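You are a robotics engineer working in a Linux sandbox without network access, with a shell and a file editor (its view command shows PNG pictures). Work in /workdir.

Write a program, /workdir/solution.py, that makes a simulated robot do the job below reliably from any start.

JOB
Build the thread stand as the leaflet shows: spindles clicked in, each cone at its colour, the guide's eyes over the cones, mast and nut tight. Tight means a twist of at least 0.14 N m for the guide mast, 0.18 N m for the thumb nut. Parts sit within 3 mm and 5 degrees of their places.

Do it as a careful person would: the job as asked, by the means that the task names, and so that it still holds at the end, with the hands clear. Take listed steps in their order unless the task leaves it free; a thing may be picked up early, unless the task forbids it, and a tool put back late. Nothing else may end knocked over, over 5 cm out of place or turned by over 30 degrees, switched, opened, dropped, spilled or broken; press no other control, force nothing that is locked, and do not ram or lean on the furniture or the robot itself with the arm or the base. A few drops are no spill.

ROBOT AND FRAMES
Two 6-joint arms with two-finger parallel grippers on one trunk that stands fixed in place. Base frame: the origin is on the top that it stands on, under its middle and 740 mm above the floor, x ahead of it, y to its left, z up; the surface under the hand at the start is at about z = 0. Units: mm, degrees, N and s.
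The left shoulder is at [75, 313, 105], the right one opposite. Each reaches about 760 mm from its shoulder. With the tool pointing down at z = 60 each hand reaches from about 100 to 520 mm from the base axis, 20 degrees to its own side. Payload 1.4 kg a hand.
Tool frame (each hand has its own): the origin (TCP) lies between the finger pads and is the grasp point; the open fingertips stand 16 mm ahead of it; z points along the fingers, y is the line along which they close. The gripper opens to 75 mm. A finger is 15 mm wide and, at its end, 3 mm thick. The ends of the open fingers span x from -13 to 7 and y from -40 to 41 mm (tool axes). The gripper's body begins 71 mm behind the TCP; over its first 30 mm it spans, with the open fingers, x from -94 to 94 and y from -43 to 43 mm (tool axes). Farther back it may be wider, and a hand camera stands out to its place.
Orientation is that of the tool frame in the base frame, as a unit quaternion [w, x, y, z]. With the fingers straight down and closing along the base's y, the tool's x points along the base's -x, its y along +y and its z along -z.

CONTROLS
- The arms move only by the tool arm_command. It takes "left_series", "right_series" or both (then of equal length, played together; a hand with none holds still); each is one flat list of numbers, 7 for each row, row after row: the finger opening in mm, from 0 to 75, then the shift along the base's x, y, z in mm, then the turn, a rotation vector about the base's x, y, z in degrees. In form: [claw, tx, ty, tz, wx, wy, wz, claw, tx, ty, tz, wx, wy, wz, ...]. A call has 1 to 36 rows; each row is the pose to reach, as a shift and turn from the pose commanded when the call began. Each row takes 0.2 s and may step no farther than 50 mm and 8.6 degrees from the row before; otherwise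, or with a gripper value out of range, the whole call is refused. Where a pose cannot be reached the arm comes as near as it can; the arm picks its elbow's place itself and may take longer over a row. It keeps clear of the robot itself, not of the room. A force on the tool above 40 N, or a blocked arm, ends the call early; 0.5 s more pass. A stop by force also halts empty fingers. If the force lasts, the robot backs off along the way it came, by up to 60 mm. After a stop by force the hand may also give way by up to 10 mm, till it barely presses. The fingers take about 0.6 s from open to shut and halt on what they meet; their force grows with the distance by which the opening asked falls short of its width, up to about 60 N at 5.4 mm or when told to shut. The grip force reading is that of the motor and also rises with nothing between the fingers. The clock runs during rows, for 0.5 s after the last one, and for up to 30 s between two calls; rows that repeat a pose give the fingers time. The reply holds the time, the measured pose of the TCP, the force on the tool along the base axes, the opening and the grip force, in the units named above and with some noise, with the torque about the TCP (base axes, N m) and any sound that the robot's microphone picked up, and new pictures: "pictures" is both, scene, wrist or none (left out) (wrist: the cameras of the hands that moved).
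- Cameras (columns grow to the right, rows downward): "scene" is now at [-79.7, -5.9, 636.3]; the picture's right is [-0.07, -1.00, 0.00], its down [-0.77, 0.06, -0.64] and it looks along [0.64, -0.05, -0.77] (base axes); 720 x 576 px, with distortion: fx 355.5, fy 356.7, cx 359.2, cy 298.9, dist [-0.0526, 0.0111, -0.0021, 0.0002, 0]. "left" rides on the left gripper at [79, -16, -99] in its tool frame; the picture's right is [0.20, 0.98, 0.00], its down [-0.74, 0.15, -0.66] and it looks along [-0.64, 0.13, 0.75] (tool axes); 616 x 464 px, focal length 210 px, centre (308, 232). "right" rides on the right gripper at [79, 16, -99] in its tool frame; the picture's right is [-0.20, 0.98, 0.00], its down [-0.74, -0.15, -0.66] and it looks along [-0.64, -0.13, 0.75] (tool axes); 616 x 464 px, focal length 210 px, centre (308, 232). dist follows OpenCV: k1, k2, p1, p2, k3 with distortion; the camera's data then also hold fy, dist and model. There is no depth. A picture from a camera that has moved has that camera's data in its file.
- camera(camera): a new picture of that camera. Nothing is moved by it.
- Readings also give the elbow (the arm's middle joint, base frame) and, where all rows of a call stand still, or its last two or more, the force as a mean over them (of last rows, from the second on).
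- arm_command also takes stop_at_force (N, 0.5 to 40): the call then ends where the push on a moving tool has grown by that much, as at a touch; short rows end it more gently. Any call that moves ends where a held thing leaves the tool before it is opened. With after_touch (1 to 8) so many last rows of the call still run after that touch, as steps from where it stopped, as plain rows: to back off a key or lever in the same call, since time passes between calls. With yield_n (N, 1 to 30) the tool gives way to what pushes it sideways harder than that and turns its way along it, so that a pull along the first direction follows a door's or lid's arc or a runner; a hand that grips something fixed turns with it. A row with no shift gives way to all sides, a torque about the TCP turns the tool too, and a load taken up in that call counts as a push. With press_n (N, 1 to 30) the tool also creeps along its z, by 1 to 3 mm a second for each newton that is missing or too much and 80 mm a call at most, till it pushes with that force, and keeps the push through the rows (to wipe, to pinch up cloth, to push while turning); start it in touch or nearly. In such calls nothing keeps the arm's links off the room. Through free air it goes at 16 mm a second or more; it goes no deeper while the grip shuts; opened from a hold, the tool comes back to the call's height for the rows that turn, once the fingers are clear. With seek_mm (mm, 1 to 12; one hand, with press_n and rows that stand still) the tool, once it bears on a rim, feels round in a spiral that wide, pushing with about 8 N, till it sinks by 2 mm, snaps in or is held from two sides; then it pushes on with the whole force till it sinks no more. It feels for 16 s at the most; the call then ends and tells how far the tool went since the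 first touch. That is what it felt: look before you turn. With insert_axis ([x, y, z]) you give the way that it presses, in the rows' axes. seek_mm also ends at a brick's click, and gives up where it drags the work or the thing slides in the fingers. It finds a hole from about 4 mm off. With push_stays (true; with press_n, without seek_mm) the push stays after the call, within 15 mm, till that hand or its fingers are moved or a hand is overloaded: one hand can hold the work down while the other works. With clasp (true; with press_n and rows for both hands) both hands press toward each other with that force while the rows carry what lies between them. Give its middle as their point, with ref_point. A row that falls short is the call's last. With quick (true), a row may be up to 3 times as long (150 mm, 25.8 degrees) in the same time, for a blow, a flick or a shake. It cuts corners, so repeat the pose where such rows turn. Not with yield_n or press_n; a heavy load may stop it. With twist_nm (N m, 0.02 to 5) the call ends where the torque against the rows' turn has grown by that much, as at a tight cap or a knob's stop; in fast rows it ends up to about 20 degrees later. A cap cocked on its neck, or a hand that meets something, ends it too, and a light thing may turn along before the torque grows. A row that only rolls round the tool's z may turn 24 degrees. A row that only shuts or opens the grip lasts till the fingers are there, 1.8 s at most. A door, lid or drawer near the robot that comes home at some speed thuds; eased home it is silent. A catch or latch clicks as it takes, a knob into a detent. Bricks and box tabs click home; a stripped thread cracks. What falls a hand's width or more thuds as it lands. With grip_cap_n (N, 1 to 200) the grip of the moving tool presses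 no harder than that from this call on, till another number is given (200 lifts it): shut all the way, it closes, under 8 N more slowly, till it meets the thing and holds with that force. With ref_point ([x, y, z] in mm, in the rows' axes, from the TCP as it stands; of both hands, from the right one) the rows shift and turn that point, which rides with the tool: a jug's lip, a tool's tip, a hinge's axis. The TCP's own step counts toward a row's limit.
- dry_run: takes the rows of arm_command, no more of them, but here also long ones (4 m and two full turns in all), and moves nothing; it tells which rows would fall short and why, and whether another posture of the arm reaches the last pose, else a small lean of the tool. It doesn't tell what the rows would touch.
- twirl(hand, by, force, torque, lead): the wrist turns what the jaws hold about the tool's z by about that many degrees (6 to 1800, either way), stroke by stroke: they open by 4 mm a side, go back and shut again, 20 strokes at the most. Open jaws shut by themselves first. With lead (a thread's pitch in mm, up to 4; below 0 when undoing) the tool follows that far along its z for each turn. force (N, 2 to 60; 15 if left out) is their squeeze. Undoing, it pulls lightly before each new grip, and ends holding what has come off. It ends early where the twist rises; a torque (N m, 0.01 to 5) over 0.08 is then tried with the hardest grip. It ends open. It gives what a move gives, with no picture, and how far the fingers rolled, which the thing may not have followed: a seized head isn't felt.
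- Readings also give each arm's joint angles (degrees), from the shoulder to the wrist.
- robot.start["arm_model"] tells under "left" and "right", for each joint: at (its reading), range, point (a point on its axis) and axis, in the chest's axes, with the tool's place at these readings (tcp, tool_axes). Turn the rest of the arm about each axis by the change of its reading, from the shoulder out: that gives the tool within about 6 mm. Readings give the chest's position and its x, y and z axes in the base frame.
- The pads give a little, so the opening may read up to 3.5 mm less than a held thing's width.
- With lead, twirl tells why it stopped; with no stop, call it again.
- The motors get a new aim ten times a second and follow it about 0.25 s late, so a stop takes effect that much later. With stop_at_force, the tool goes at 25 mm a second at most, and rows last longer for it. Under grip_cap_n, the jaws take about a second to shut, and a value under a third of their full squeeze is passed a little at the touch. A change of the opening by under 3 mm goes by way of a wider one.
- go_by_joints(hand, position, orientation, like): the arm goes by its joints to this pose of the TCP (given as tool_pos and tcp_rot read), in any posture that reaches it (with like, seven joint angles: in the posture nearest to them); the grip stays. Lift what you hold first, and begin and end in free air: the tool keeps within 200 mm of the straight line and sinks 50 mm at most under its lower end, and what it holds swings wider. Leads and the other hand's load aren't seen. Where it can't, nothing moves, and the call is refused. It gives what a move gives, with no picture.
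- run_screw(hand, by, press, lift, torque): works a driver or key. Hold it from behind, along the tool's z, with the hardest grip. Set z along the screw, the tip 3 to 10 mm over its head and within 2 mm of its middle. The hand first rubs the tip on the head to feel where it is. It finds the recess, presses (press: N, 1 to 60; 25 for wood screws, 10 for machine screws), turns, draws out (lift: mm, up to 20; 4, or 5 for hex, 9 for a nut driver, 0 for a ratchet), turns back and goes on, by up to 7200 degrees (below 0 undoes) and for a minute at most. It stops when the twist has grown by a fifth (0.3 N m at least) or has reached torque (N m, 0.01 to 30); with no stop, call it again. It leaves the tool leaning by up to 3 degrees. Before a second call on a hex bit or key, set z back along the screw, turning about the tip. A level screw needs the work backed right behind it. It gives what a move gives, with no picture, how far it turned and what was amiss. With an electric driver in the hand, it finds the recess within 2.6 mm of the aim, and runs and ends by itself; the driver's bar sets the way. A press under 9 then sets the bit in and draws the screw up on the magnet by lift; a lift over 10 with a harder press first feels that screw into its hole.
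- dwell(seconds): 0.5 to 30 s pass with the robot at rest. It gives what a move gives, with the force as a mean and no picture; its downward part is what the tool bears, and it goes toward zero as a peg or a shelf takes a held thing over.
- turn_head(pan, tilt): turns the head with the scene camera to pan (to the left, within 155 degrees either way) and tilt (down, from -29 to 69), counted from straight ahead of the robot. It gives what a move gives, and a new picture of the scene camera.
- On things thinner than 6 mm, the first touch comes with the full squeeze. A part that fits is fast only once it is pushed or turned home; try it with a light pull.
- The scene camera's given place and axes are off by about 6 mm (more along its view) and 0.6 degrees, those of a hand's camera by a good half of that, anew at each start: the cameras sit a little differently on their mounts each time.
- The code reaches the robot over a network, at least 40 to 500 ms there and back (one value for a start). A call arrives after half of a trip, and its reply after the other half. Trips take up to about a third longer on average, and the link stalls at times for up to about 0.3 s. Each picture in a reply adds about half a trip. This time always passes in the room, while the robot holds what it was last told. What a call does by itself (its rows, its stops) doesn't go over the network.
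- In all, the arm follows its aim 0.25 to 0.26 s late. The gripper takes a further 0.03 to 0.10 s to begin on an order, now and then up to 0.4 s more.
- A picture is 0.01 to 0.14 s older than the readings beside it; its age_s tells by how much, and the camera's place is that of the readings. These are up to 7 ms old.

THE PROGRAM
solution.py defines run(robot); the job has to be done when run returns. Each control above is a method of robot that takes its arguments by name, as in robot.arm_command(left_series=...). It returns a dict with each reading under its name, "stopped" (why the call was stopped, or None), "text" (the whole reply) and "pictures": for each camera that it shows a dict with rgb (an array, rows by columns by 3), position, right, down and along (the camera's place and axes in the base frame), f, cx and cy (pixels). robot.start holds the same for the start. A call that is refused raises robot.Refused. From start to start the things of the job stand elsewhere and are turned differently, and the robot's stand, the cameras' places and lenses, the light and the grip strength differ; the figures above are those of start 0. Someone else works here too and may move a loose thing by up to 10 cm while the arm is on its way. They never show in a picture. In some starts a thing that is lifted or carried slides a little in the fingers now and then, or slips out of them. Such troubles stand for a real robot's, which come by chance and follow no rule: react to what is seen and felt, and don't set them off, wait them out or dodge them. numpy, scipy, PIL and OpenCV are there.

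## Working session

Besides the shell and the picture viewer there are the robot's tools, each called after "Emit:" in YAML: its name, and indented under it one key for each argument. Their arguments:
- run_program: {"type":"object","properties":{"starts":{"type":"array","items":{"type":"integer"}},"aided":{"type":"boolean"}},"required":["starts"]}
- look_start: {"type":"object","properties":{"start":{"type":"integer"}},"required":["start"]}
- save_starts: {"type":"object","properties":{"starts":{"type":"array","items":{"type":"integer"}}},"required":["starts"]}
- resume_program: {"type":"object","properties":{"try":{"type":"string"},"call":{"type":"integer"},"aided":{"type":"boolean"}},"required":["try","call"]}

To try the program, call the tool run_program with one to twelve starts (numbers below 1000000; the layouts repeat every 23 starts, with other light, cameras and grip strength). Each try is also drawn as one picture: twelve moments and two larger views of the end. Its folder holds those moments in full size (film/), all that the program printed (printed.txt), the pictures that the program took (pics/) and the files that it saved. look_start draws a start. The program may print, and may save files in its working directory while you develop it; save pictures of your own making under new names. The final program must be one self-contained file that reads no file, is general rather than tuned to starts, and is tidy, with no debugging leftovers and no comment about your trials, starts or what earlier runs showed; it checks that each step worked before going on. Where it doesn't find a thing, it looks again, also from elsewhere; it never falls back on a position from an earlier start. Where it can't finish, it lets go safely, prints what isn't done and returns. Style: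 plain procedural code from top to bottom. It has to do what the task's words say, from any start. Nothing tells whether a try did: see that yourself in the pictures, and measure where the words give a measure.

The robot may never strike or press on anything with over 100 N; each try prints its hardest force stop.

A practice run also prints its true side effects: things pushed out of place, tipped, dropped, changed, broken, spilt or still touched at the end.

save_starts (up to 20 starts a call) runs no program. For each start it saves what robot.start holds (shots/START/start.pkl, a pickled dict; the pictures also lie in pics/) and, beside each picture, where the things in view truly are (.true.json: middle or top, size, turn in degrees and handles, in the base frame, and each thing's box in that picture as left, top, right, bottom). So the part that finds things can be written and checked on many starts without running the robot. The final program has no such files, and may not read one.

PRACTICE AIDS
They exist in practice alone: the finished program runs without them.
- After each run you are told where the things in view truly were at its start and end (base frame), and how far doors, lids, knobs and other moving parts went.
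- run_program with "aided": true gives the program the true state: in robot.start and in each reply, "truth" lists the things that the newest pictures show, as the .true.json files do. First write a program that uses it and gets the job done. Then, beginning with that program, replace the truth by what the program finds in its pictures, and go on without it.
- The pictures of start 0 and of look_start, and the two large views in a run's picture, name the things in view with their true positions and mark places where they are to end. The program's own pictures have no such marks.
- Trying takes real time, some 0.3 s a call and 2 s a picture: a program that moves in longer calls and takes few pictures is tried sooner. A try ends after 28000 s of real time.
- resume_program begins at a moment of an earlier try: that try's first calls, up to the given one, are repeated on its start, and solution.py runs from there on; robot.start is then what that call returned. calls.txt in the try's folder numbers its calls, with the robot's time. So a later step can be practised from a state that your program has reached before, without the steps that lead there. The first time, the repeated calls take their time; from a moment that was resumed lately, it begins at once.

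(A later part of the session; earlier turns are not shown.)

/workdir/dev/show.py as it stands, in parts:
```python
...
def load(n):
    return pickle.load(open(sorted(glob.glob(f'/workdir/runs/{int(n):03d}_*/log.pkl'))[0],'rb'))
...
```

```bash
cd /workdir; cat src/p4_search.py; cat dev/lib.py dev/show.py dev/base0.py dev/t5.py
```

```text
# ------------------------------------------------------------------ finding things on the table

BOXES = {}
TABLE_GRID = np.mgrid[30:690:3, -710:890:3, 0:1].reshape(3, -1).T.astype(float)
KEY_SPOT = {"pad": (10, "dark"), "adapter": (17, "dark"), "guide": (12, "dark"), "nut": (18, "brass"),
            "mast": (165, "grey"), "spindle": (100, "grey"), **{colour: (50, colour) for colour in COLOURS}}
LEAST_SCORE = {"pad": 0.5, "adapter": 0.45, "guide": 0.45, "nut": 0.38, "mast": 0.42, "spindle": 0.42,
               **{colour: 0.4 for colour in COLOURS}}
PART_KINDS = {**{colour: colour for colour in COLOURS}, "guide": "guide",
              **{f"{kind} {k}": kind for kind in ("pad", "adapter") for k in range(4)}, "nut": "nut", "mast": "mast",
              **{f"spindle {k}": "spindle" for k in range(4)}}


def find_plate(view):
    """Finds the square of four colour dots, and so the plate and which colour belongs where."""
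    dots = []
    for colour in COLOURS:
        _, _, stats, centres = cv2.connectedComponentsWithStats(np.uint8(view["tints"][TINTS.index(colour)] > 0.5))
        places = points_at_height(view, centres, PLATE_TOP)
        dots.append(places[(stats[:, 4] > 12) & (stats[:, 4] < 220) & on_table(places)])
    best = None
    for choice in np.ndindex(*map(len, dots)):
        places = np.array([dot[index] for dot, index in zip(dots, choice)])
        spokes = (places - places.mean(0)) @ [1, 1j, 0]
        axes = rot_z(np.angle(-np.sum(spokes ** 4)) / 4)
        misses = norm((places - places.mean(0)) @ axes - DOT_OFFSET * CORNERS[:, None], axis=2)
        if best is None or misses.min(1).max() < best[0]:
            best = misses.min(1).max(), (places.mean(0), axes), [COLOURS[index] for index in misses.argmin(1)]
    if best is None or best[0] > 9:
        return False
    set_part("plate", "plate", best[1], pose_spread(12, 0.7, 0.05, 2))
    PARTS["plate"]["colours"] = best[2]
    return bool(measure(view, "plate"))


def find_leaflet(view):
    """Notes the leaflet's foot line behind the plate, so that the hands keep off it."""
    centre = part_pose("plate")[0]
    grid = np.mgrid[125:500:4, -150:151:10, 0:1].T[0] + [*centre[:2], 0]
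    paper = lookup(view["tints"], TINTS.index("grey"), pixels_of(view, grid))
    runs = np.lib.stride_tricks.sliding_window_view(paper, 8, axis=1).min(2) > 0.4
    feet = grid[np.arange(len(grid)), runs.argmax(1)][runs.any(1)]
    if len(feet) > 15:
        slope = np.median((feet[8:, 0] - feet[:-8, 0]) / (feet[8:, 1] - feet[:-8, 1]))
        foot = np.array([np.median(feet[:, 0] - slope * (feet[:, 1] - centre[1])), centre[1], 0])
        axes = rot_z(-np.arctan(slope)) @ rot_y(12 * DEG)
        BOXES["leaflet"] = (foot + axes @ [20, 0, 150], axes), np.array([22.0, 250.0, 160.0])


def unexplained(view, *without):
    """The pixels that neither the robot nor a known part fills."""
    mask = np.uint8(view["hidden"])
    eye, axes = camera_pose(view)
    spokes = ring(1, 0.4)
    for row in standing_frusta(*without):
        rim = spokes[:, :2] @ np.linalg.svd(row[None, 3:6])[2][1:]
        local = (row[:3] + np.vstack([rim * row[7], rim * row[8] + row[3:6] * row[6]]) - eye) @ axes
        if local[:, 2].min() > 20:
            hull = cv2.convexHull(project(view, local).round().astype(np.int32))
            cv2.fillConvexPoly(mask, hull, 1)
            cv2.polylines(mask, [hull], True, 1, 3)
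    return mask == 0


def scores_at(view, kind, places, axes, free):
    """How well the part's outline matches at each of many places; hidden stretches count a little against it."""
    scores = np.zeros(len(places))
    cells = np.floor(places[:, :2] / (70 if view["camera"] == "scene" else 25)) @ [1000, 1]
    for cell in np.unique(cells):
        group = np.nonzero(cells == cell)[0]
        middle = places[group].mean(0)
        points, normals, tints = whole_outline(view, kind, (middle, axes), 2.5)
        if kind == "spindle" and axes[2, 2] > 0.9:
            above = points[:, 2] > RACK_TOP + 10
            points, normals, tints = points[above], normals[above], tints[above]
        pixels = pixels_of(view, points + (places[group] - middle)[:, None])
        shown = lookup(free[None], 0, pixels)
        scores[group] = (match(view, pixels, normals, tints) * shown).sum(1) / (0.75 * shown.sum(1) + 0.25 * len(points) + 1)
    return scores


def likely_places(view, kind, places, axes, free):
    """Those places at which the part's most telling spot would show the right colour."""
    height, tint = KEY_SPOT[kind]
    shade = cv2.dilate(view["tints"][TINTS.index(tint)] * free, np.ones((5, 5), np.uint8))
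    return places[lookup(shade[None], 0, pixels_of(view, places + height * axes[:, 2])) > 0.35]


def find_upright(view, kind, free):
    """The best score and pose of such a part standing anywhere on the table."""
    places = likely_places(view, kind, TABLE_GRID, np.eye(3), free)
    best = 0.0, None
    for yaw in np.arange(0, 90, 3) * DEG if kind == "guide" else [0.0]:
        scores = scores_at(view, kind, places, rot_z(yaw), free)
        if len(scores) and scores.max() > best[0]:
            best = scores.max(), (places[scores.argmax()], rot_z(yaw))
    return best


def find_rack(view, free):
    """The best score and the places of four spindles in a row."""
    places = likely_places(view, "spindle", TABLE_GRID + RACK_FLOOR * UP, np.eye(3), free)
    scores = scores_at(view, "spindle", places, np.eye(3), free)
    order = np.argsort(-scores)[:400]
    places, scores, best = places[order], scores[order], (0.0, None)
    for first, last in zip(*np.nonzero(np.triu(abs(norm(places[:, None] - places, axis=2) - 3 * RACK_PITCH) < 5))):
        row = np.linspace(places[first], places[last], 4)
        found = np.where(norm(row[:, None] - places, axis=2) < 3.5, scores, 0).max(1)
        if (found.mean() + found.min()) / 2 > best[0]:
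            best = (found.mean() + found.min()) / 2, row
    return best


def note_rack(row):
    RACK_HOLES[:] = row
    along = row[-1] - row[0]
    middle = np.array([*row.mean(0)[:2], RACK_TOP / 2])
    BOXES["rack"] = (middle, rot_z(np.arctan2(along[1], along[0]))), np.array([2 * RACK_PITCH + 3, 21, RACK_TOP / 2])


def find_missing(view):
    """Looks through a picture for each part whose place is not known."""
    for name, kind in PART_KINDS.items():
        if name not in PARTS and kind != "spindle":
            score, pose = find_upright(view, kind, unexplained(view))
            if score > LEAST_SCORE[kind]:
                set_part(name, kind, pose, pose_spread(12, 0.1, 0.1, 3 if kind == "guide" else 0.1))
                PARTS[name]["score"] = score
                if not measure(view, name, 0.4):
                    del PARTS[name]
    if not RACK_HOLES:
        score, row = find_rack(view, unexplained(view))
        if score > 0.3:
            note_rack(row)
            for k, place in enumerate(row):
                set_part(f"spindle {k}", "spindle", (place, np.eye(3)), pose_spread(8, 0.2, 0.5, 0.1))
                PARTS[f"spindle {k}"]["score"] = score
                measure(view, f"spindle {k}", 0.35)


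import sys,glob,pickle,json,time
sys.path.insert(0,'/workdir/dev')
from show import tile
for _f in sorted(glob.glob('/workdir/src/p*.py')): exec(compile(open(_f).read(),_f,'exec'))
np.set_printoptions(suppress=True,linewidth=190,precision=2)
def ortho(view,name,rgb,w=40,z0=-8,z1=None,s=6,draw=True):
    kind=PARTS[name]['kind'];pose=PARTS[name]['fit']['pose'] if PARTS[name].get('fit') else part_pose(name); eye=camera_pose(view)[0]
    z1=z1 or HEIGHT[kind]+8; c=pose[0]+pose[1][:,2]*(z0+z1)/2
    d=(c-eye)/norm(c-eye); u=np.cross(d,pose[1][:,2]);u/=norm(u); v=np.cross(u,d); hh=max((z1-z0)/2,w*.8)
    a,b=np.meshgrid(np.arange(-w,w,1/s),np.arange(hh,-hh,-1/s))
    im=cv2.remap(np.ascontiguousarray(rgb[...,::-1]),np.float32(pixels_of(view,c+a[...,None]*u+b[...,None]*v)),None,cv2.INTER_CUBIC); im=(255*(im/255)**.7).astype(np.uint8)
    if draw:
      for X in outline(view,kind,pose,standing_frusta(name))[0]:
        r=X-eye; Y=eye+r*((c-eye)@d)/(r@d)-c; cv2.circle(im,(int((Y@u+w)*s+.5),int((hh-Y@v)*s+.5)),1,(255,0,255),-1)
    return im
def overlay(view,rgb,names=None,s=1):
    im=np.ascontiguousarray(rgb[...,::-1]).copy(); im[cv2.Canny(view['hidden'].astype(np.uint8)*255,50,100)>0]=(255,255,0); im=cv2.resize(im,None,fx=s,fy=s,interpolation=cv2.INTER_CUBIC)
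    for n in names or PARTS:
        X=outline(view,PARTS[n]['kind'],part_pose(n),standing_frusta(n))[0]
        for u,v in ((pixels_of(view,X)+.5)*s).astype(int): im[v:v+1+(s>1),u:u+1+(s>1)]=(255,0,255)
    return im if view['camera']=='scene' else np.ascontiguousarray(im[::-1,::-1])
def report():
    sd=np.sqrt(np.diag(BELIEF['cov']))
    for h in SIDE:
        sc=np.r_[np.full(18,1/DEG),1,1,1,np.full(3,1/DEG),1,1,1,np.full(3,1/DEG)]; v=value(h)*sc; s=sd[BELIEF['slots'][h]]*sc
        print(h,'off',v[:6],'flex',v[7:11],'play',v[12:18],'seat',v[18:24],'foot',v[24:],'sd',s[18:21])
    print('scene',value('scene')*np.r_[1,1,1,np.full(3,1/DEG)],'plate',part_pose('plate')[0],heading(part_pose('plate')[1])/DEG)
import sys,pickle,cv2,numpy as np,glob
def load(n):
    return pickle.load(open(sorted(glob.glob(f'/workdir/runs/{int(n):03d}_*/log.pkl'))[0],'rb'))
def tile(P,n):
    h=max(p.shape[0] for p in P);w=max(p.shape[1] for p in P)
    P=[cv2.copyMakeBorder(np.ascontiguousarray(p),0,h-p.shape[0],0,w-p.shape[1],0) for p in P]
    while len(P)%n: P.append(P[0]*0)
    return np.vstack([np.hstack(P[i:i+n]) for i in range(0,len(P),n)])
if __name__=='__main__':
    L=load(sys.argv[1]); P=[]
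    for k,e in enumerate(L):
        if str(e['tag']) in sys.argv[2:] or str(k) in sys.argv[2:]:
            for c,p in e['r'].get('pictures',{}).items():
                im=np.ascontiguousarray(p['rgb'][...,::-1] if c=='scene' else p['rgb'][::-1,::-1,::-1]); cv2.putText(im,f'{k} {c}',(5,18),0,.6,(0,255,255),2); P.append(im)
    cv2.imwrite('/workdir/v/a.jpg',tile(P,min(len(P),2 if len(P)==4 else 3)),[1,95])
import numpy as np, cv2, pickle, time
from scipy.spatial.transform import Rotation as Rot
SIDE={'left':1.,'right':-1.}
def rx(a): c,s=np.cos(a),np.sin(a); return np.array([[1,0,0],[0,c,-s],[0,s,c]])
def ry(a): c,s=np.cos(a),np.sin(a); return np.array([[c,0,s],[0,1,0],[-s,0,c]])
def rz(a): c,s=np.cos(a),np.sin(a); return np.array([[c,-s,0],[s,c,0],[0,0,1]])
rad=np.radians; deg=np.degrees
TOOL=np.array([43.9,0,166.3]); LW=74.
def fk(h,a):
    R=rz(a[0]); p=np.array([60,300*SIDE[h],105.])+R@[20,0,0]
    R=R@ry(a[1]); p=p+R@[0,0,264.]
    R=R@ry(a[2]); p=p+R@[-60,0,245.]
    R=R@ry(a[3]); p=p+R@[0,0,LW]
    R=R@rx(a[4])@rz(a[5])
    return p+R@TOOL,R
LO=rad([-148,-88,16,-88,-88,-118]);HI=rad([148,118,175,88,88,118])
def ik(h,p,R):
    w=p-R@TOOL-[60,300*SIDE[h],105.]
    a0=np.arctan2(w[1],w[0]); M=rz(-a0)@R
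    a4=-np.arcsin(M[1,2]); pit=np.arctan2(M[0,2],M[2,2])%(2*np.pi); a5=np.arctan2(M[1,0],M[1,1])
    r=np.hypot(w[0],w[1])-20-LW*np.sin(pit); z=w[2]-LW*np.cos(pit)
    L2=np.hypot(60,245); c=(r*r+z*z-264**2-L2**2)/(2*264*L2)
    if abs(c)>1: return None
    e=np.arccos(c); a1=np.arctan2(r,z)-np.arctan2(L2*np.sin(e),264+L2*c); a2=e+np.arctan2(60,245)
    a=np.array([a0,a1,a2,pit-a1-a2,a4,a5])
    return a if (a>LO).all() and (a<HI).all() else None
def joints(r,h):
    q=r[h+'_joint angles']; s=-SIDE[h]
    return rad([s*q[0],q[1],q[3],q[4],s*(q[5]-90),s*q[6]])
def pose(r,h):
    w,x,y,z=r[h+'_tcp_rot']; return np.array(r[h+'_tool_pos'],float),Rot.from_quat([x,y,z,w]).as_matrix()
def orient(yaw,tilt): return rz(rad(yaw))@ry(np.pi-rad(tilt))
def rv(R): return Rot.from_matrix(R).as_rotvec()
def camR(p): return np.array([p['right'],p['down'],p['along']]).T
def camK(p): return np.array([[p['f'],0,p['cx']],[0,p.get('fy',p['f']),p['cy']],[0,0,1.]]),np.array(p.get('dist',np.zeros(5)),float)
def backp(p,uv,z):
    K,d=camK(p); n=cv2.undistortPoints(np.array(uv,float).reshape(-1,1,2),K,d).reshape(-1,2)
    v=np.c_[n,np.ones(len(n))]@camR(p).T; o=np.array(p['position'])
    return o+v*((z-o[2])/v[:,2])[:,None]
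S={}
LOG=[]
def call(name,**k):
    t=time.time(); r=getattr(S['robot'],name)(**k); S['r']=r if 'left_tool_pos' in r else S['r']
    LOG.append(dict(name=name,args=k,r=r,cmd={h:(S['cmd'][h][0].copy(),S['cmd'][h][1].copy()) for h in SIDE},dt=time.time()-t,tag=S.get('tag')))
    if r.get('stopped'): print('STOP',len(LOG),r['stopped'])
    return r
def init(robot):
    S['robot']=robot;S['r']=robot.start;S['cmd']={h:pose(robot.start,h) for h in SIDE};S['claw']={h:75. for h in SIDE}
    LOG.append(dict(name='start',args={},r=robot.start,cmd=dict(S['cmd']),dt=0,tag=None))
def play(h,poses,pictures='none',**k):
    for i in range(0,len(poses),36):
        p0,R0=S['cmd'][h]; rows=[]
        for p,R in poses[i:i+36]: rows+=[S['claw'][h],*(p-p0),*deg(rv(R@R0.T))]
        S['cmd'][h]=poses[i:i+36][-1]
        r=call('arm_command',**{h+'_series':[float(x) for x in rows]},pictures=pictures if i+36>=len(poses) else 'none',**k)
    return r
def line(h,p,R,step=40,hold=1,**k):
    p0,R0=S['cmd'][h]; p=np.array(p,float); w=rv(R@R0.T); n=int(max(np.linalg.norm(p-p0)/step,deg(np.linalg.norm(w))/8))+1
    return play(h,[(p0+(p-p0)*t,Rot.from_rotvec(w*t).as_matrix()@R0) for t in list(np.arange(1,n+1)/n)+[1]*hold],**k)
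def jmove(h,b,hold=1,**k):
    a=ik(h,*S['cmd'][h]); n=1
    while True:
        P=[fk(h,a+(b-a)*t) for t in np.arange(n+1)/n]
        if all(np.linalg.norm(P[i+1][0]-P[i][0])<45 and deg(np.linalg.norm(rv(P[i+1][1]@P[i][1].T)))<8.2 for i in range(n)): break
        n+=1
    return play(h,P[1:]+[P[-1]]*hold,**k)
def dump(): pickle.dump(LOG,open('log.pkl','wb'))
exec(open('lib.py').read())
P=[];LAY={}
for i in list(range(24))+[27,29]:
    d=pickle.load(open(f'../shots/{i}/start.pkl','rb')); start_belief(); RACK_HOLES.clear(); BOXES.clear(); note_reply(d); t0=time.time()
    v=make_view('scene',d['pictures']['scene'])
    if not find_plate(v): print(i,'no plate'); continue
    find_leaflet(v); find_missing(v); T=json.load(open(f'../shots/{i}/pics/000_scene.true.json'))['things']; o=[]
    for k in ('pad','adapter','guide','nut','mast','spindle')+COLOURS:
        sc=[PARTS[n]['score'] for n in PARTS if PARTS[n]['kind']==k]
        if k in COLOURS and sc and sc[0]>.55: continue
        o.append(f"{k[:3]}{len(sc)}:{min(sc,default=0)*100:.0f}/{100*(find_rack(v,unexplained(v))[0] if k=='spindle' else find_upright(v,k,unexplained(v))[0] if k!='guide' else 0):.0f}")
    print(i,part_pose('plate')[0][:2].round(),round(heading(part_pose('plate')[1])/DEG),(BOXES['leaflet'][0][0]-part_pose('plate')[0])[0].round(),*o,round(time.time()-t0))
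    LAY[i]=({n:(PARTS[n]['kind'],part_pose(n)) for n in PARTS},dict(BOXES),list(RACK_HOLES))
    if i in (4,9,19,22): P.append(overlay(v,d['pictures']['scene']['rgb'])[130:480])
cv2.imwrite('../v/a.jpg',tile(P,2),[1,95]); pickle.dump(LAY,open('lay.pkl','wb'))
```

View /workdir/start0/pics/000_scene.png

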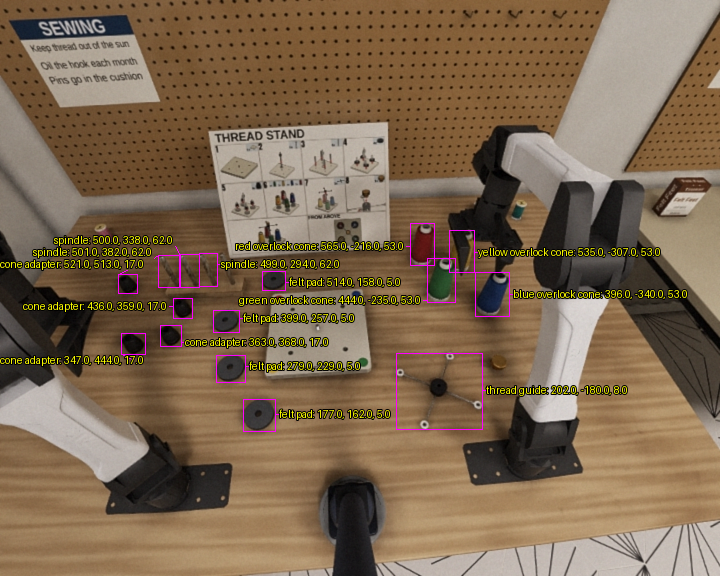

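View /workdir/v/a.jpg

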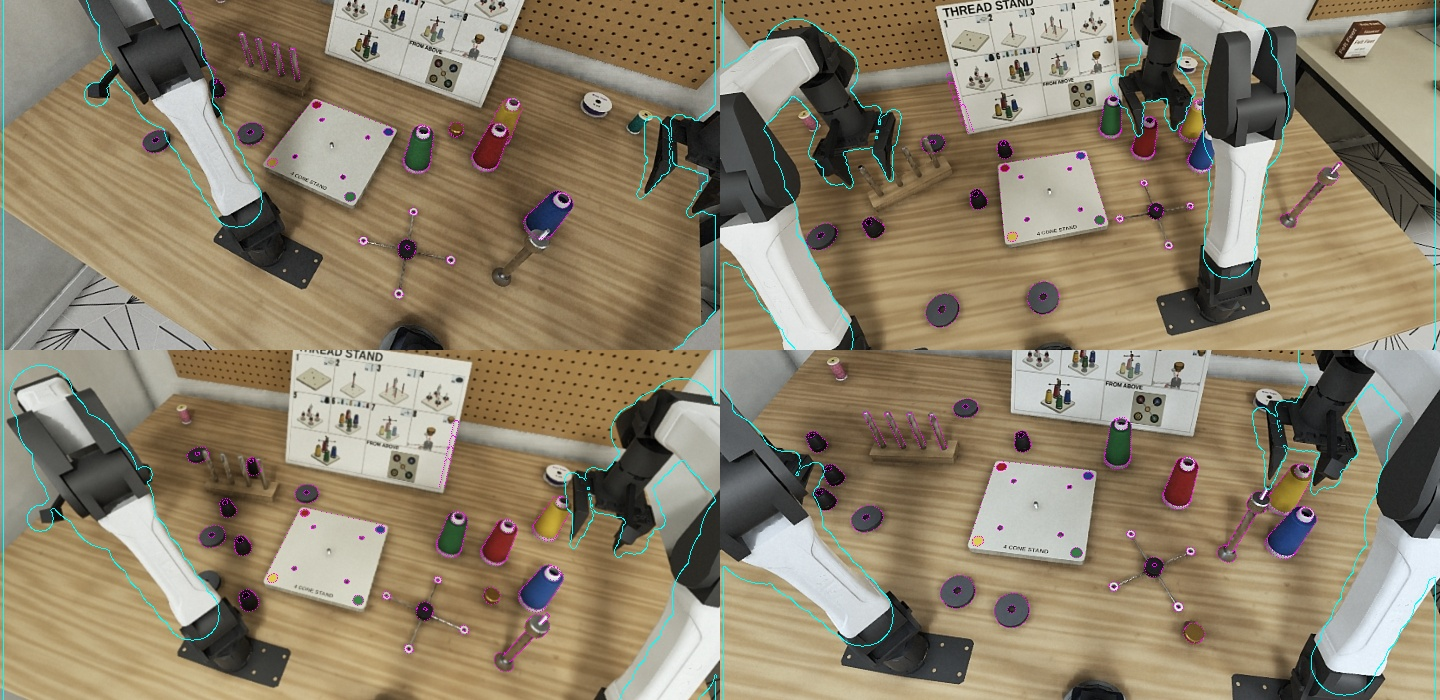

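```bash
cd /workdir/dev; cat > t6.py <<'E'
exec(open('lib.py').read())
L=pickle.load(open('lay.pkl','rb'))
for i,(P,B,R) in L.items():
    print(i,' '.join(f"{n[:2]}{n[-1] if n[-1].isdigit() else ''}:{p[1][0][0]:.0f},{p[1][0][1]:.0f}" for n,p in P.items()))
E
python3 t6.py; cat ../shots/0/pics/000_scene.true.json | head -c 1500; cat e3.py
```

```text
0 pl:358,51 re:573,-213 bl:404,-339 gr:452,-234 gu:209,-180 pa0:282,230 pa1:402,259 pa2:518,160 pa3:180,162 ad0:349,447 ad1:523,517 ad2:439,363 ad3:365,371 nu:247,-309 sp0:500,383 sp1:499,339 sp2:504,298 sp3:497,252
1 pl:359,48 re:399,-172 bl:440,-265 gr:479,-183 ye:424,-377 gu:171,-152 pa0:212,389 pa1:412,246 pa2:179,-7 pa3:444,554 ad0:318,437 ad1:157,263 ad2:522,465 ad3:174,142 nu:297,-316 sp0:567,245 sp1:548,284 sp2:534,326 sp3:504,360
2 pl:304,106 re:478,-198 bl:344,-407 gr:489,-11 ye:624,-264 gu:211,-99 pa0:221,576 pa1:462,192 pa2:224,285 ad0:278,354 ad1:138,246 nu:328,-305 sp0:325,7 sp1:284,-5 sp2:239,-5 sp3:198,-5
3 pl:356,51 re:462,-177 bl:461,-322 gr:553,-97 gu:268,-187 pa0:533,43 pa1:161,287 pa2:382,274 pa3:627,319 ad0:226,417 ad1:359,429 ad2:354,500 ad3:486,554 nu:248,-324 sp0:488,391 sp1:486,343 sp2:495,303 sp3:503,261
4 pl:308,298 re:430,1 bl:327,-133 gr:361,128 ye:507,-7 gu:172,72 pa0:268,481 pa1:157,656 ad0:341,632 nu:470,80 ma:388,701 sp0:441,465 sp1:439,508 sp2:436,552 sp3:435,596
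5 pl:350,58 re:450,-232 bl:374,-377 gr:540,26 ye:563,-246 gu:243,-155 pa0:177,239 pa1:363,292 pa2:532,167 pa3:480,567 ad0:382,461 ad1:305,214 ad2:416,359 nu:261,-272 sp0:473,393 sp1:474,348 sp2:474,305 sp3:480,265
6 pl:254,161 re:372,-119 bl:320,-214 gr:399,-15 ye:485,-209 gu:150,-77 pa0:292,392 pa1:412,264 pa2:40,139 ad0:231,470 ad1:481,510 ad2:270,533 nu:222,-186 ma:150,-205
7 pl:357,-52 re:449,-345 bl:434,-446 gr:479,-227 ye:524,-488 gu:312,-290 pa0:184,32 pa1:551,32 pa2:176,302 ad0:449,439 ad1:337,222 ad2:312,301 nu:178,-325 sp0:448,100 sp1:442,142 sp2:447,187 sp3:460,238
8 pl:342,-48 re:457,-320 gr:508,-221 gu:307,-283 pa0:168,84 pa1:146,203 ad0:366,407 ad1:330,296 ad2:254,306 ad3:502,226 nu:158,-310
9 pl:353,-52 re:435,-297 bl:369,-416 gr:522,-239 ye:464,-436 gu:263,-265 pa0:354,426 pa1:151,177 pa2:136,-2 pa3:572,206 ad0:372,101 ad1:348,318 ad2:504,32 ma:178,-536 sp0:564,107 sp1:595,121 sp2:656,132 sp3:692,137
10 pl:355,-45 bl:472,-390 gr:527,-202 gu:389,-238 pa0:293,130 pa1:334,258 ad0:261,328 ad1:177,206 ad2:562,173 ad3:539,348 nu:247,-349 sp0:443,130 sp1:450,170 sp2:473,216 sp3:482,256
11 pl:355,-41 gr:500,-217 gu:350,-248 pa0:522,18 pa1:191,12 pa2:457,417 ad0:285,258 ad1:474,347 ad2:532,179 ad3:254,370 nu:417,-368 ma:277,-558 sp0:395,137 sp1:413,178 sp2:431,217 sp3:442,251
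12 pl:307,-6 re:564,-249 gr:464,-214 gu:331,-232 pa0:117,16 pa1:262,199 pa2:463,-16 pa3:94,160 ad0:347,403 ad1:238,281 nu:192,-255 sp0:524,-156 sp1:563,-161 sp2:605,-170 sp3:651,-182
13 pl:253,301 re:491,7 bl:273,-50 gr:373,80 ye:307,-146 gu:231,91 pa0:469,361 pa1:450,280 ad0:482,553 ad1:95,508 ad2:210,763 nu:121,-11 ma:105,-136 sp0:401,642 sp1:401,599 sp2:400,555 sp3:399,510
14 pl:357,52 re:384,-249 bl:476,-422 gr:476,-151 ye:576,-275 gu:146,-79 pa0:255,362 pa1:271,264 pa2:331,477 ad0:477,241 ad1:617,449 ad2:224,451 ad3:504,362 nu:335,-334 sp0:689,255 sp1:651,244 sp2:601,233 sp3:559,222
15 pl:307,255 re:422,-55 bl:273,-90 gr:404,55 ye:479,-144 gu:284,54 pa0:372,501 pa1:486,336 pa2:476,192 ad0:536,656 nu:91,-11 ma:69,-76 sp0:474,-451 sp1:499,-476 sp2:528,-494 sp3:561,-521
16 pl:353,-46 re:478,-359 bl:359,-377 gr:530,-119 gu:339,-234 pa0:153,148 pa1:276,152 pa2:526,-19 pa3:549,77 ad0:380,257 ad1:317,308 ad2:234,253 nu:238,-264
17 pl:349,105 re:601,-159 bl:444,-124 gr:542,-6 ye:541,-256 gu:301,-92 pa0:522,106 pa1:237,362 pa2:535,197 ad0:324,482 ad1:395,473 ad2:311,610 nu:311,-260 ma:359,-330 sp0:465,481 sp1:464,438 sp2:468,398 sp3:460,350
18 pl:351,-52 re:440,-312 bl:464,-410 gr:525,-101 gu:309,-253 pa0:316,355 pa1:161,106 pa2:157,269 ad0:447,390 ad1:530,-20 ad2:502,232 ad3:270,185 nu:192,-327 sp0:408,271 sp1:392,225 sp2:387,185 sp3:371,140
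19 pl:310,199 re:410,-141 bl:322,-221 gr:405,-44 ye:507,-252 gu:237,-17 pa0:469,312 pa1:288,470 pa2:527,655 ad0:279,388 ad1:165,316 ad2:367,472 ad3:515,478 nu:298,-137 ma:181,-169 sp0:555,-5 sp1:599,-5 sp2:643,-7 sp3:706,-9
20 pl:306,199 re:520,3 bl:397,-168 gr:487,91 ye:407,-65 gu:282,-47 pa0:543,645 pa1:484,234 pa2:142,564 ad0:394,563 ad1:307,574 ad2:504,411 nu:175,-108 ma:109,-144 sp0:440,485 sp1:434,436 sp2:432,392 sp3:433,348
21 pl:353,-56 re:453,-316 gr:475,-224 gu:239,-253 pa0:280,383 pa1:380,269 pa2:538,-70 pa3:464,376 ad0:282,248 ad1:562,64 ad2:398,171 ad3:149,-9 ma:178,-477 sp0:487,107 sp1:494,152 sp2:495,196 sp3:496,240
22 pl:356,150 re:428,-119 bl:342,-312 gr:516,7 ye:441,-326 gu:263,-78 pa0:625,373 pa1:292,469 pa2:171,249 pa3:152,151 ad0:525,214 ad1:465,665 ad2:380,581 ad3:319,568 nu:148,-142 ma:311,-210 sp0:469,366 sp1:470,414 sp2:466,457 sp3:463,501
23 pl:357,48 re:569,-219 bl:399,-344 gr:447,-238 gu:205,-182 pa0:403,255 pa1:283,227 pa2:519,155 pa3:181,161 ad0:528,512 ad1:368,368 ad2:353,444 ad3:441,358 nu:243,-313 sp0:504,250 sp1:505,293 sp2:503,335 sp3:504,379
27 pl:311,299 re:431,1 bl:328,-133 gr:363,128 ye:509,-8 gu:174,74 pa0:273,483 pa1:163,658 pa2:342,645 nu:472,80 ma:393,702 sp0:449,470 sp1:442,507 sp2:441,552 sp3:440,597
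29 pl:257,153 re:372,-130 bl:317,-224 gr:399,-26 ye:484,-221 gu:150,-84 pa0:298,383 pa1:417,253 pa2:43,134 ad0:239,461 ad1:278,524 ad2:489,498 ad3:173,402 nu:220,-194 ma:147,-212 sp0:380,353 sp1:387,396 sp2:395,440 sp3:407,488
{"time_s": 0.0, "things": [{"name": "felt pad", "centre": [177.0, 162.0, 5.0], "size": [56.0, 53.0, 10.0], "yaw": -60.0, "tilt": 0, "foot_top_z": [0.0, 10.0], "box": [243, 399, 275, 431]}, {"name": "cone adapter", "centre": [363.0, 368.0, 17.0], "size": [35.0, 35.0, 34.0], "yaw": -119.0, "tilt": 0, "foot_top_z": [0.0, 34.0], "box": [160, 325, 181, 346]}, {"name": "red overlock cone", "centre": [565.0, -216.0, 53.0], "size": [55.0, 52.0, 105.0], "yaw": 169.0, "tilt": 0, "foot_top_z": [0.0, 105.0], "box": [410, 223, 434, 265]}, {"name": "felt pad", "centre": [279.0, 229.0, 5.0], "size": [56.0, 53.0, 10.0], "yaw": -56.0, "tilt": 0, "foot_top_z": [0.0, 10.0], "box": [216, 355, 245, 382]}, {"name": "cone adapter", "centre": [436.0, 359.0, 17.0], "size": [35.0, 35.0, 34.0], "yaw": 91.0, "tilt": 0, "foot_top_z": [0.0, 34.0], "box": [173, 298, 192, 318]}, {"name": "blue overlock cone", "centre": [396.0, -340.0, 53.0], "size": [55.0, 52.0, 105.0], "yaw": -42.0, "tilt": 0, "foot_top_z": [0.0, 105.0], "box": [475, 272, 509, 316]}, {"name": "felt pad", "centre": [514.0, 158.0, 5.0], "size": [56.0, 53.0, 10.0], "yaw": 83.0, "tilt": 0, "foot_top_z": [0.0, 10.0], "box": [262, 271, 285, 290]}, {"name": "cone adapter", "centre": [521.0, 513.0, 17.0], "size": [35.0, 35.0, 34.0], "yaw": -22.0, "tilt": 0, "foot_top_z": [0.0, 34.0], "box": [118, 274, 137, 293]}, {"name": "yellow overlock cone", "centre": [535.0, -307.0, 53.0], "size": [55.0, 52.0, 105.0], "yaw": 134.0, "tilt": 0, "foot_top_z": [0def quat(R): x,y,z,w=Rot.from_matrix(R).as_quat(); return [w,x,y,z]
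def run(robot):
    init(robot)
    try:
        for h in SIDE:
            a=ik(h,*S['cmd'][h]); jmove(h,np.r_[a[0],rad([-15,85,70,0,0])])
        h='left'
        jmove(h,rad([-20,-15,85,70,0,0]))
        jmove('right',rad([30,-15,85,70,0,0]))
        jmove('right',ik('right',np.array([370,-60,330.]),orient(70,60)))
        S['tag']='grip'
        for y in [-110,-65,-20,25]:
            a=ik(h,np.array([420,120,200.]),orient(-25,25)@rz(rad(-25-y))); jmove(h,a); call('camera',camera='right')
        S['tag']='fing'
        a=ik(h,np.array([350,90,90.]),orient(-35,20)); jmove(h,a)
        for g in [75,56,36,24,12,0]:
            S['claw'][h]=g; r=play(h,[S['cmd'][h]]*2,pictures='wrist'); print(g,r[h+'_finger_gap'],r[h+'_grasp_force'],r['clock'])
        S['claw'][h]=40;play(h,[S['cmd'][h]])
        S['tag']='fric'
        a=ik(h,np.array([350,90,110.]),orient(-35,20)); p,R=fk(h,a); S['cmd'][h]=(p,R)
        r=call('go_by_joints',hand=h,position=list(p),orientation=quat(R)); print(r['text'][:200],r['clock'])
        for s in [.5,2,5]: call('dwell',seconds=s)
        for d in [3,3.2,3.4,3.6,3.8,4,4.5,5,4.5,4,3.5,3,2.5,2,1.8,1.6,1.4,0,0,0,2,2.5,3]:
            play(h,[fk(h,a+rad(d)*np.array([1,1,-1,1,1,1]))])
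        for amp,n in [(2,8),(2.5,10),(-2.5,10),(1.6,6),(-1.6,6)]:
            jmove(h,a+np.sign(amp)*rad(3)*np.array([1,1,-1,1,1,1]))
            play(h,[fk(h,a+rad(amp)*(-1)**i*(1-i/n)*np.array([.4,1,-1,.7,-.7,.8])) for i in range(n+1)])
    finally: dump()
```

```bash
cd /workdir; df -h . | tail -1; ls runs/007_start0 runs/007_start0/pics | head -40; du -sh runs/007_start0/*; head -5 runs/007_start0/calls.txt | cut -c1-300; python3 - <<'E'
import pickle
L=pickle.load(open('runs/007_start0/log.pkl','rb'))
print(L[3]['r']['text'][:1500]); print(list(L[3]['r']))
for e in L:
    if e['name']=='camera':
        print({k:v for k,v in e['r']['pictures']['right'].items() if k!='rgb'}); break
E
```

```text
/dev/vda        252G  1.6G   80G   2% /
runs/007_start0:
calls.txt
film
film.png
log.pkl
pics
printed.txt
solution.py

runs/007_start0/pics:
000_left.json
000_left.png
000_right.json
000_right.png
000_scene.json
000_scene.png
009_right.json
009_right.png
011_right.json
011_right.png
014_right.json
014_right.png
016_right.json
016_right.png
019_left.json
019_left.png
020_left.json
020_left.png
021_left.json
021_left.png
022_left.json
022_left.png
024_left.json
024_left.png
025_left.json
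025_left.png
4.0K	runs/007_start0/calls.txt
3.0M	runs/007_start0/film
1.4M	runs/007_start0/film.png
12M	runs/007_start0/log.pkl
5.6M	runs/007_start0/pics
4.0K	runs/007_start0/printed.txt
8.0K	runs/007_start0/solution.py
1 2.7 s arm_command
2 4.8 s arm_command
3 7.5 s arm_command
4 9.3 s arm_command
5 11.6 s arm_command
clock: 7.5
left_tool_pos: [320.8, 203.9, 283.4]
left_tcp_rot: [0.328, 0.166, 0.928, -0.062]
left_wrist_force: [-1.7, 1.2, -2.0]
left_wrist_torque: [0.0, -0.03, 0.01]
left_finger_gap: 74.9
left_grasp_force: 0.0
left_joint angles: [19.9, -15.4, 0.0, 85.9, 70.5, 89.3, -0.2]
left_elbow: [13.2, 317.1, 360.1]
right_tool_pos: [338.0, -295.6, 292.8]
right_tcp_rot: [0.343, -0.002, 0.939, 0.005]
right_wrist_force: [0.5, -0.5, 1.2]
right_wrist_torque: [0.0, 0.05, -0.02]
right_finger_gap: 74.9
right_grasp_force: 0.0
right_joint angles: [0.7, -15.3, 0.0, 83.9, 71.2, 89.8, 0.5]
right_elbow: [10.0, -301.1, 360.1]
left joints allow a turn about the tool's z of: [120.0, -120.0]
chest position: [0.1, -0.1, 105.1]
chest axes: [[1.0, 0.0, 0.0], [0.0, 1.0, 0.0], [0.0, 0.0, 1.0]]
head pan, tilt: [-4.2, 50.2]
['stopped', 'text', 'clock', 'left_tool_pos', 'left_tcp_rot', 'left_wrist_force', 'left_wrist_torque', 'left_finger_gap', 'left_grasp_force', 'left_joint angles', 'left_elbow', 'right_tool_pos', 'right_tcp_rot', 'right_wrist_force', 'right_wrist_torque', 'right_finger_gap', 'right_grasp_force', 'right_joint angles', 'right_elbow', "left joints allow a turn about the tool's z of", 'chest position', 'chest axes', 'head pan, tilt', 'pictures']
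{'position': array([ 305.3, -173. ,  308.7]), 'right': array([-0.8752,  0.4455,  0.1887]), 'down': array([ 0.0935, -0.2268,  0.9694]), 'along': array([0.4747, 0.8661, 0.1569]), 'f': 210.3, 'cx': 308.0, 'cy': 232.0, 'age_s': 0.033}
```

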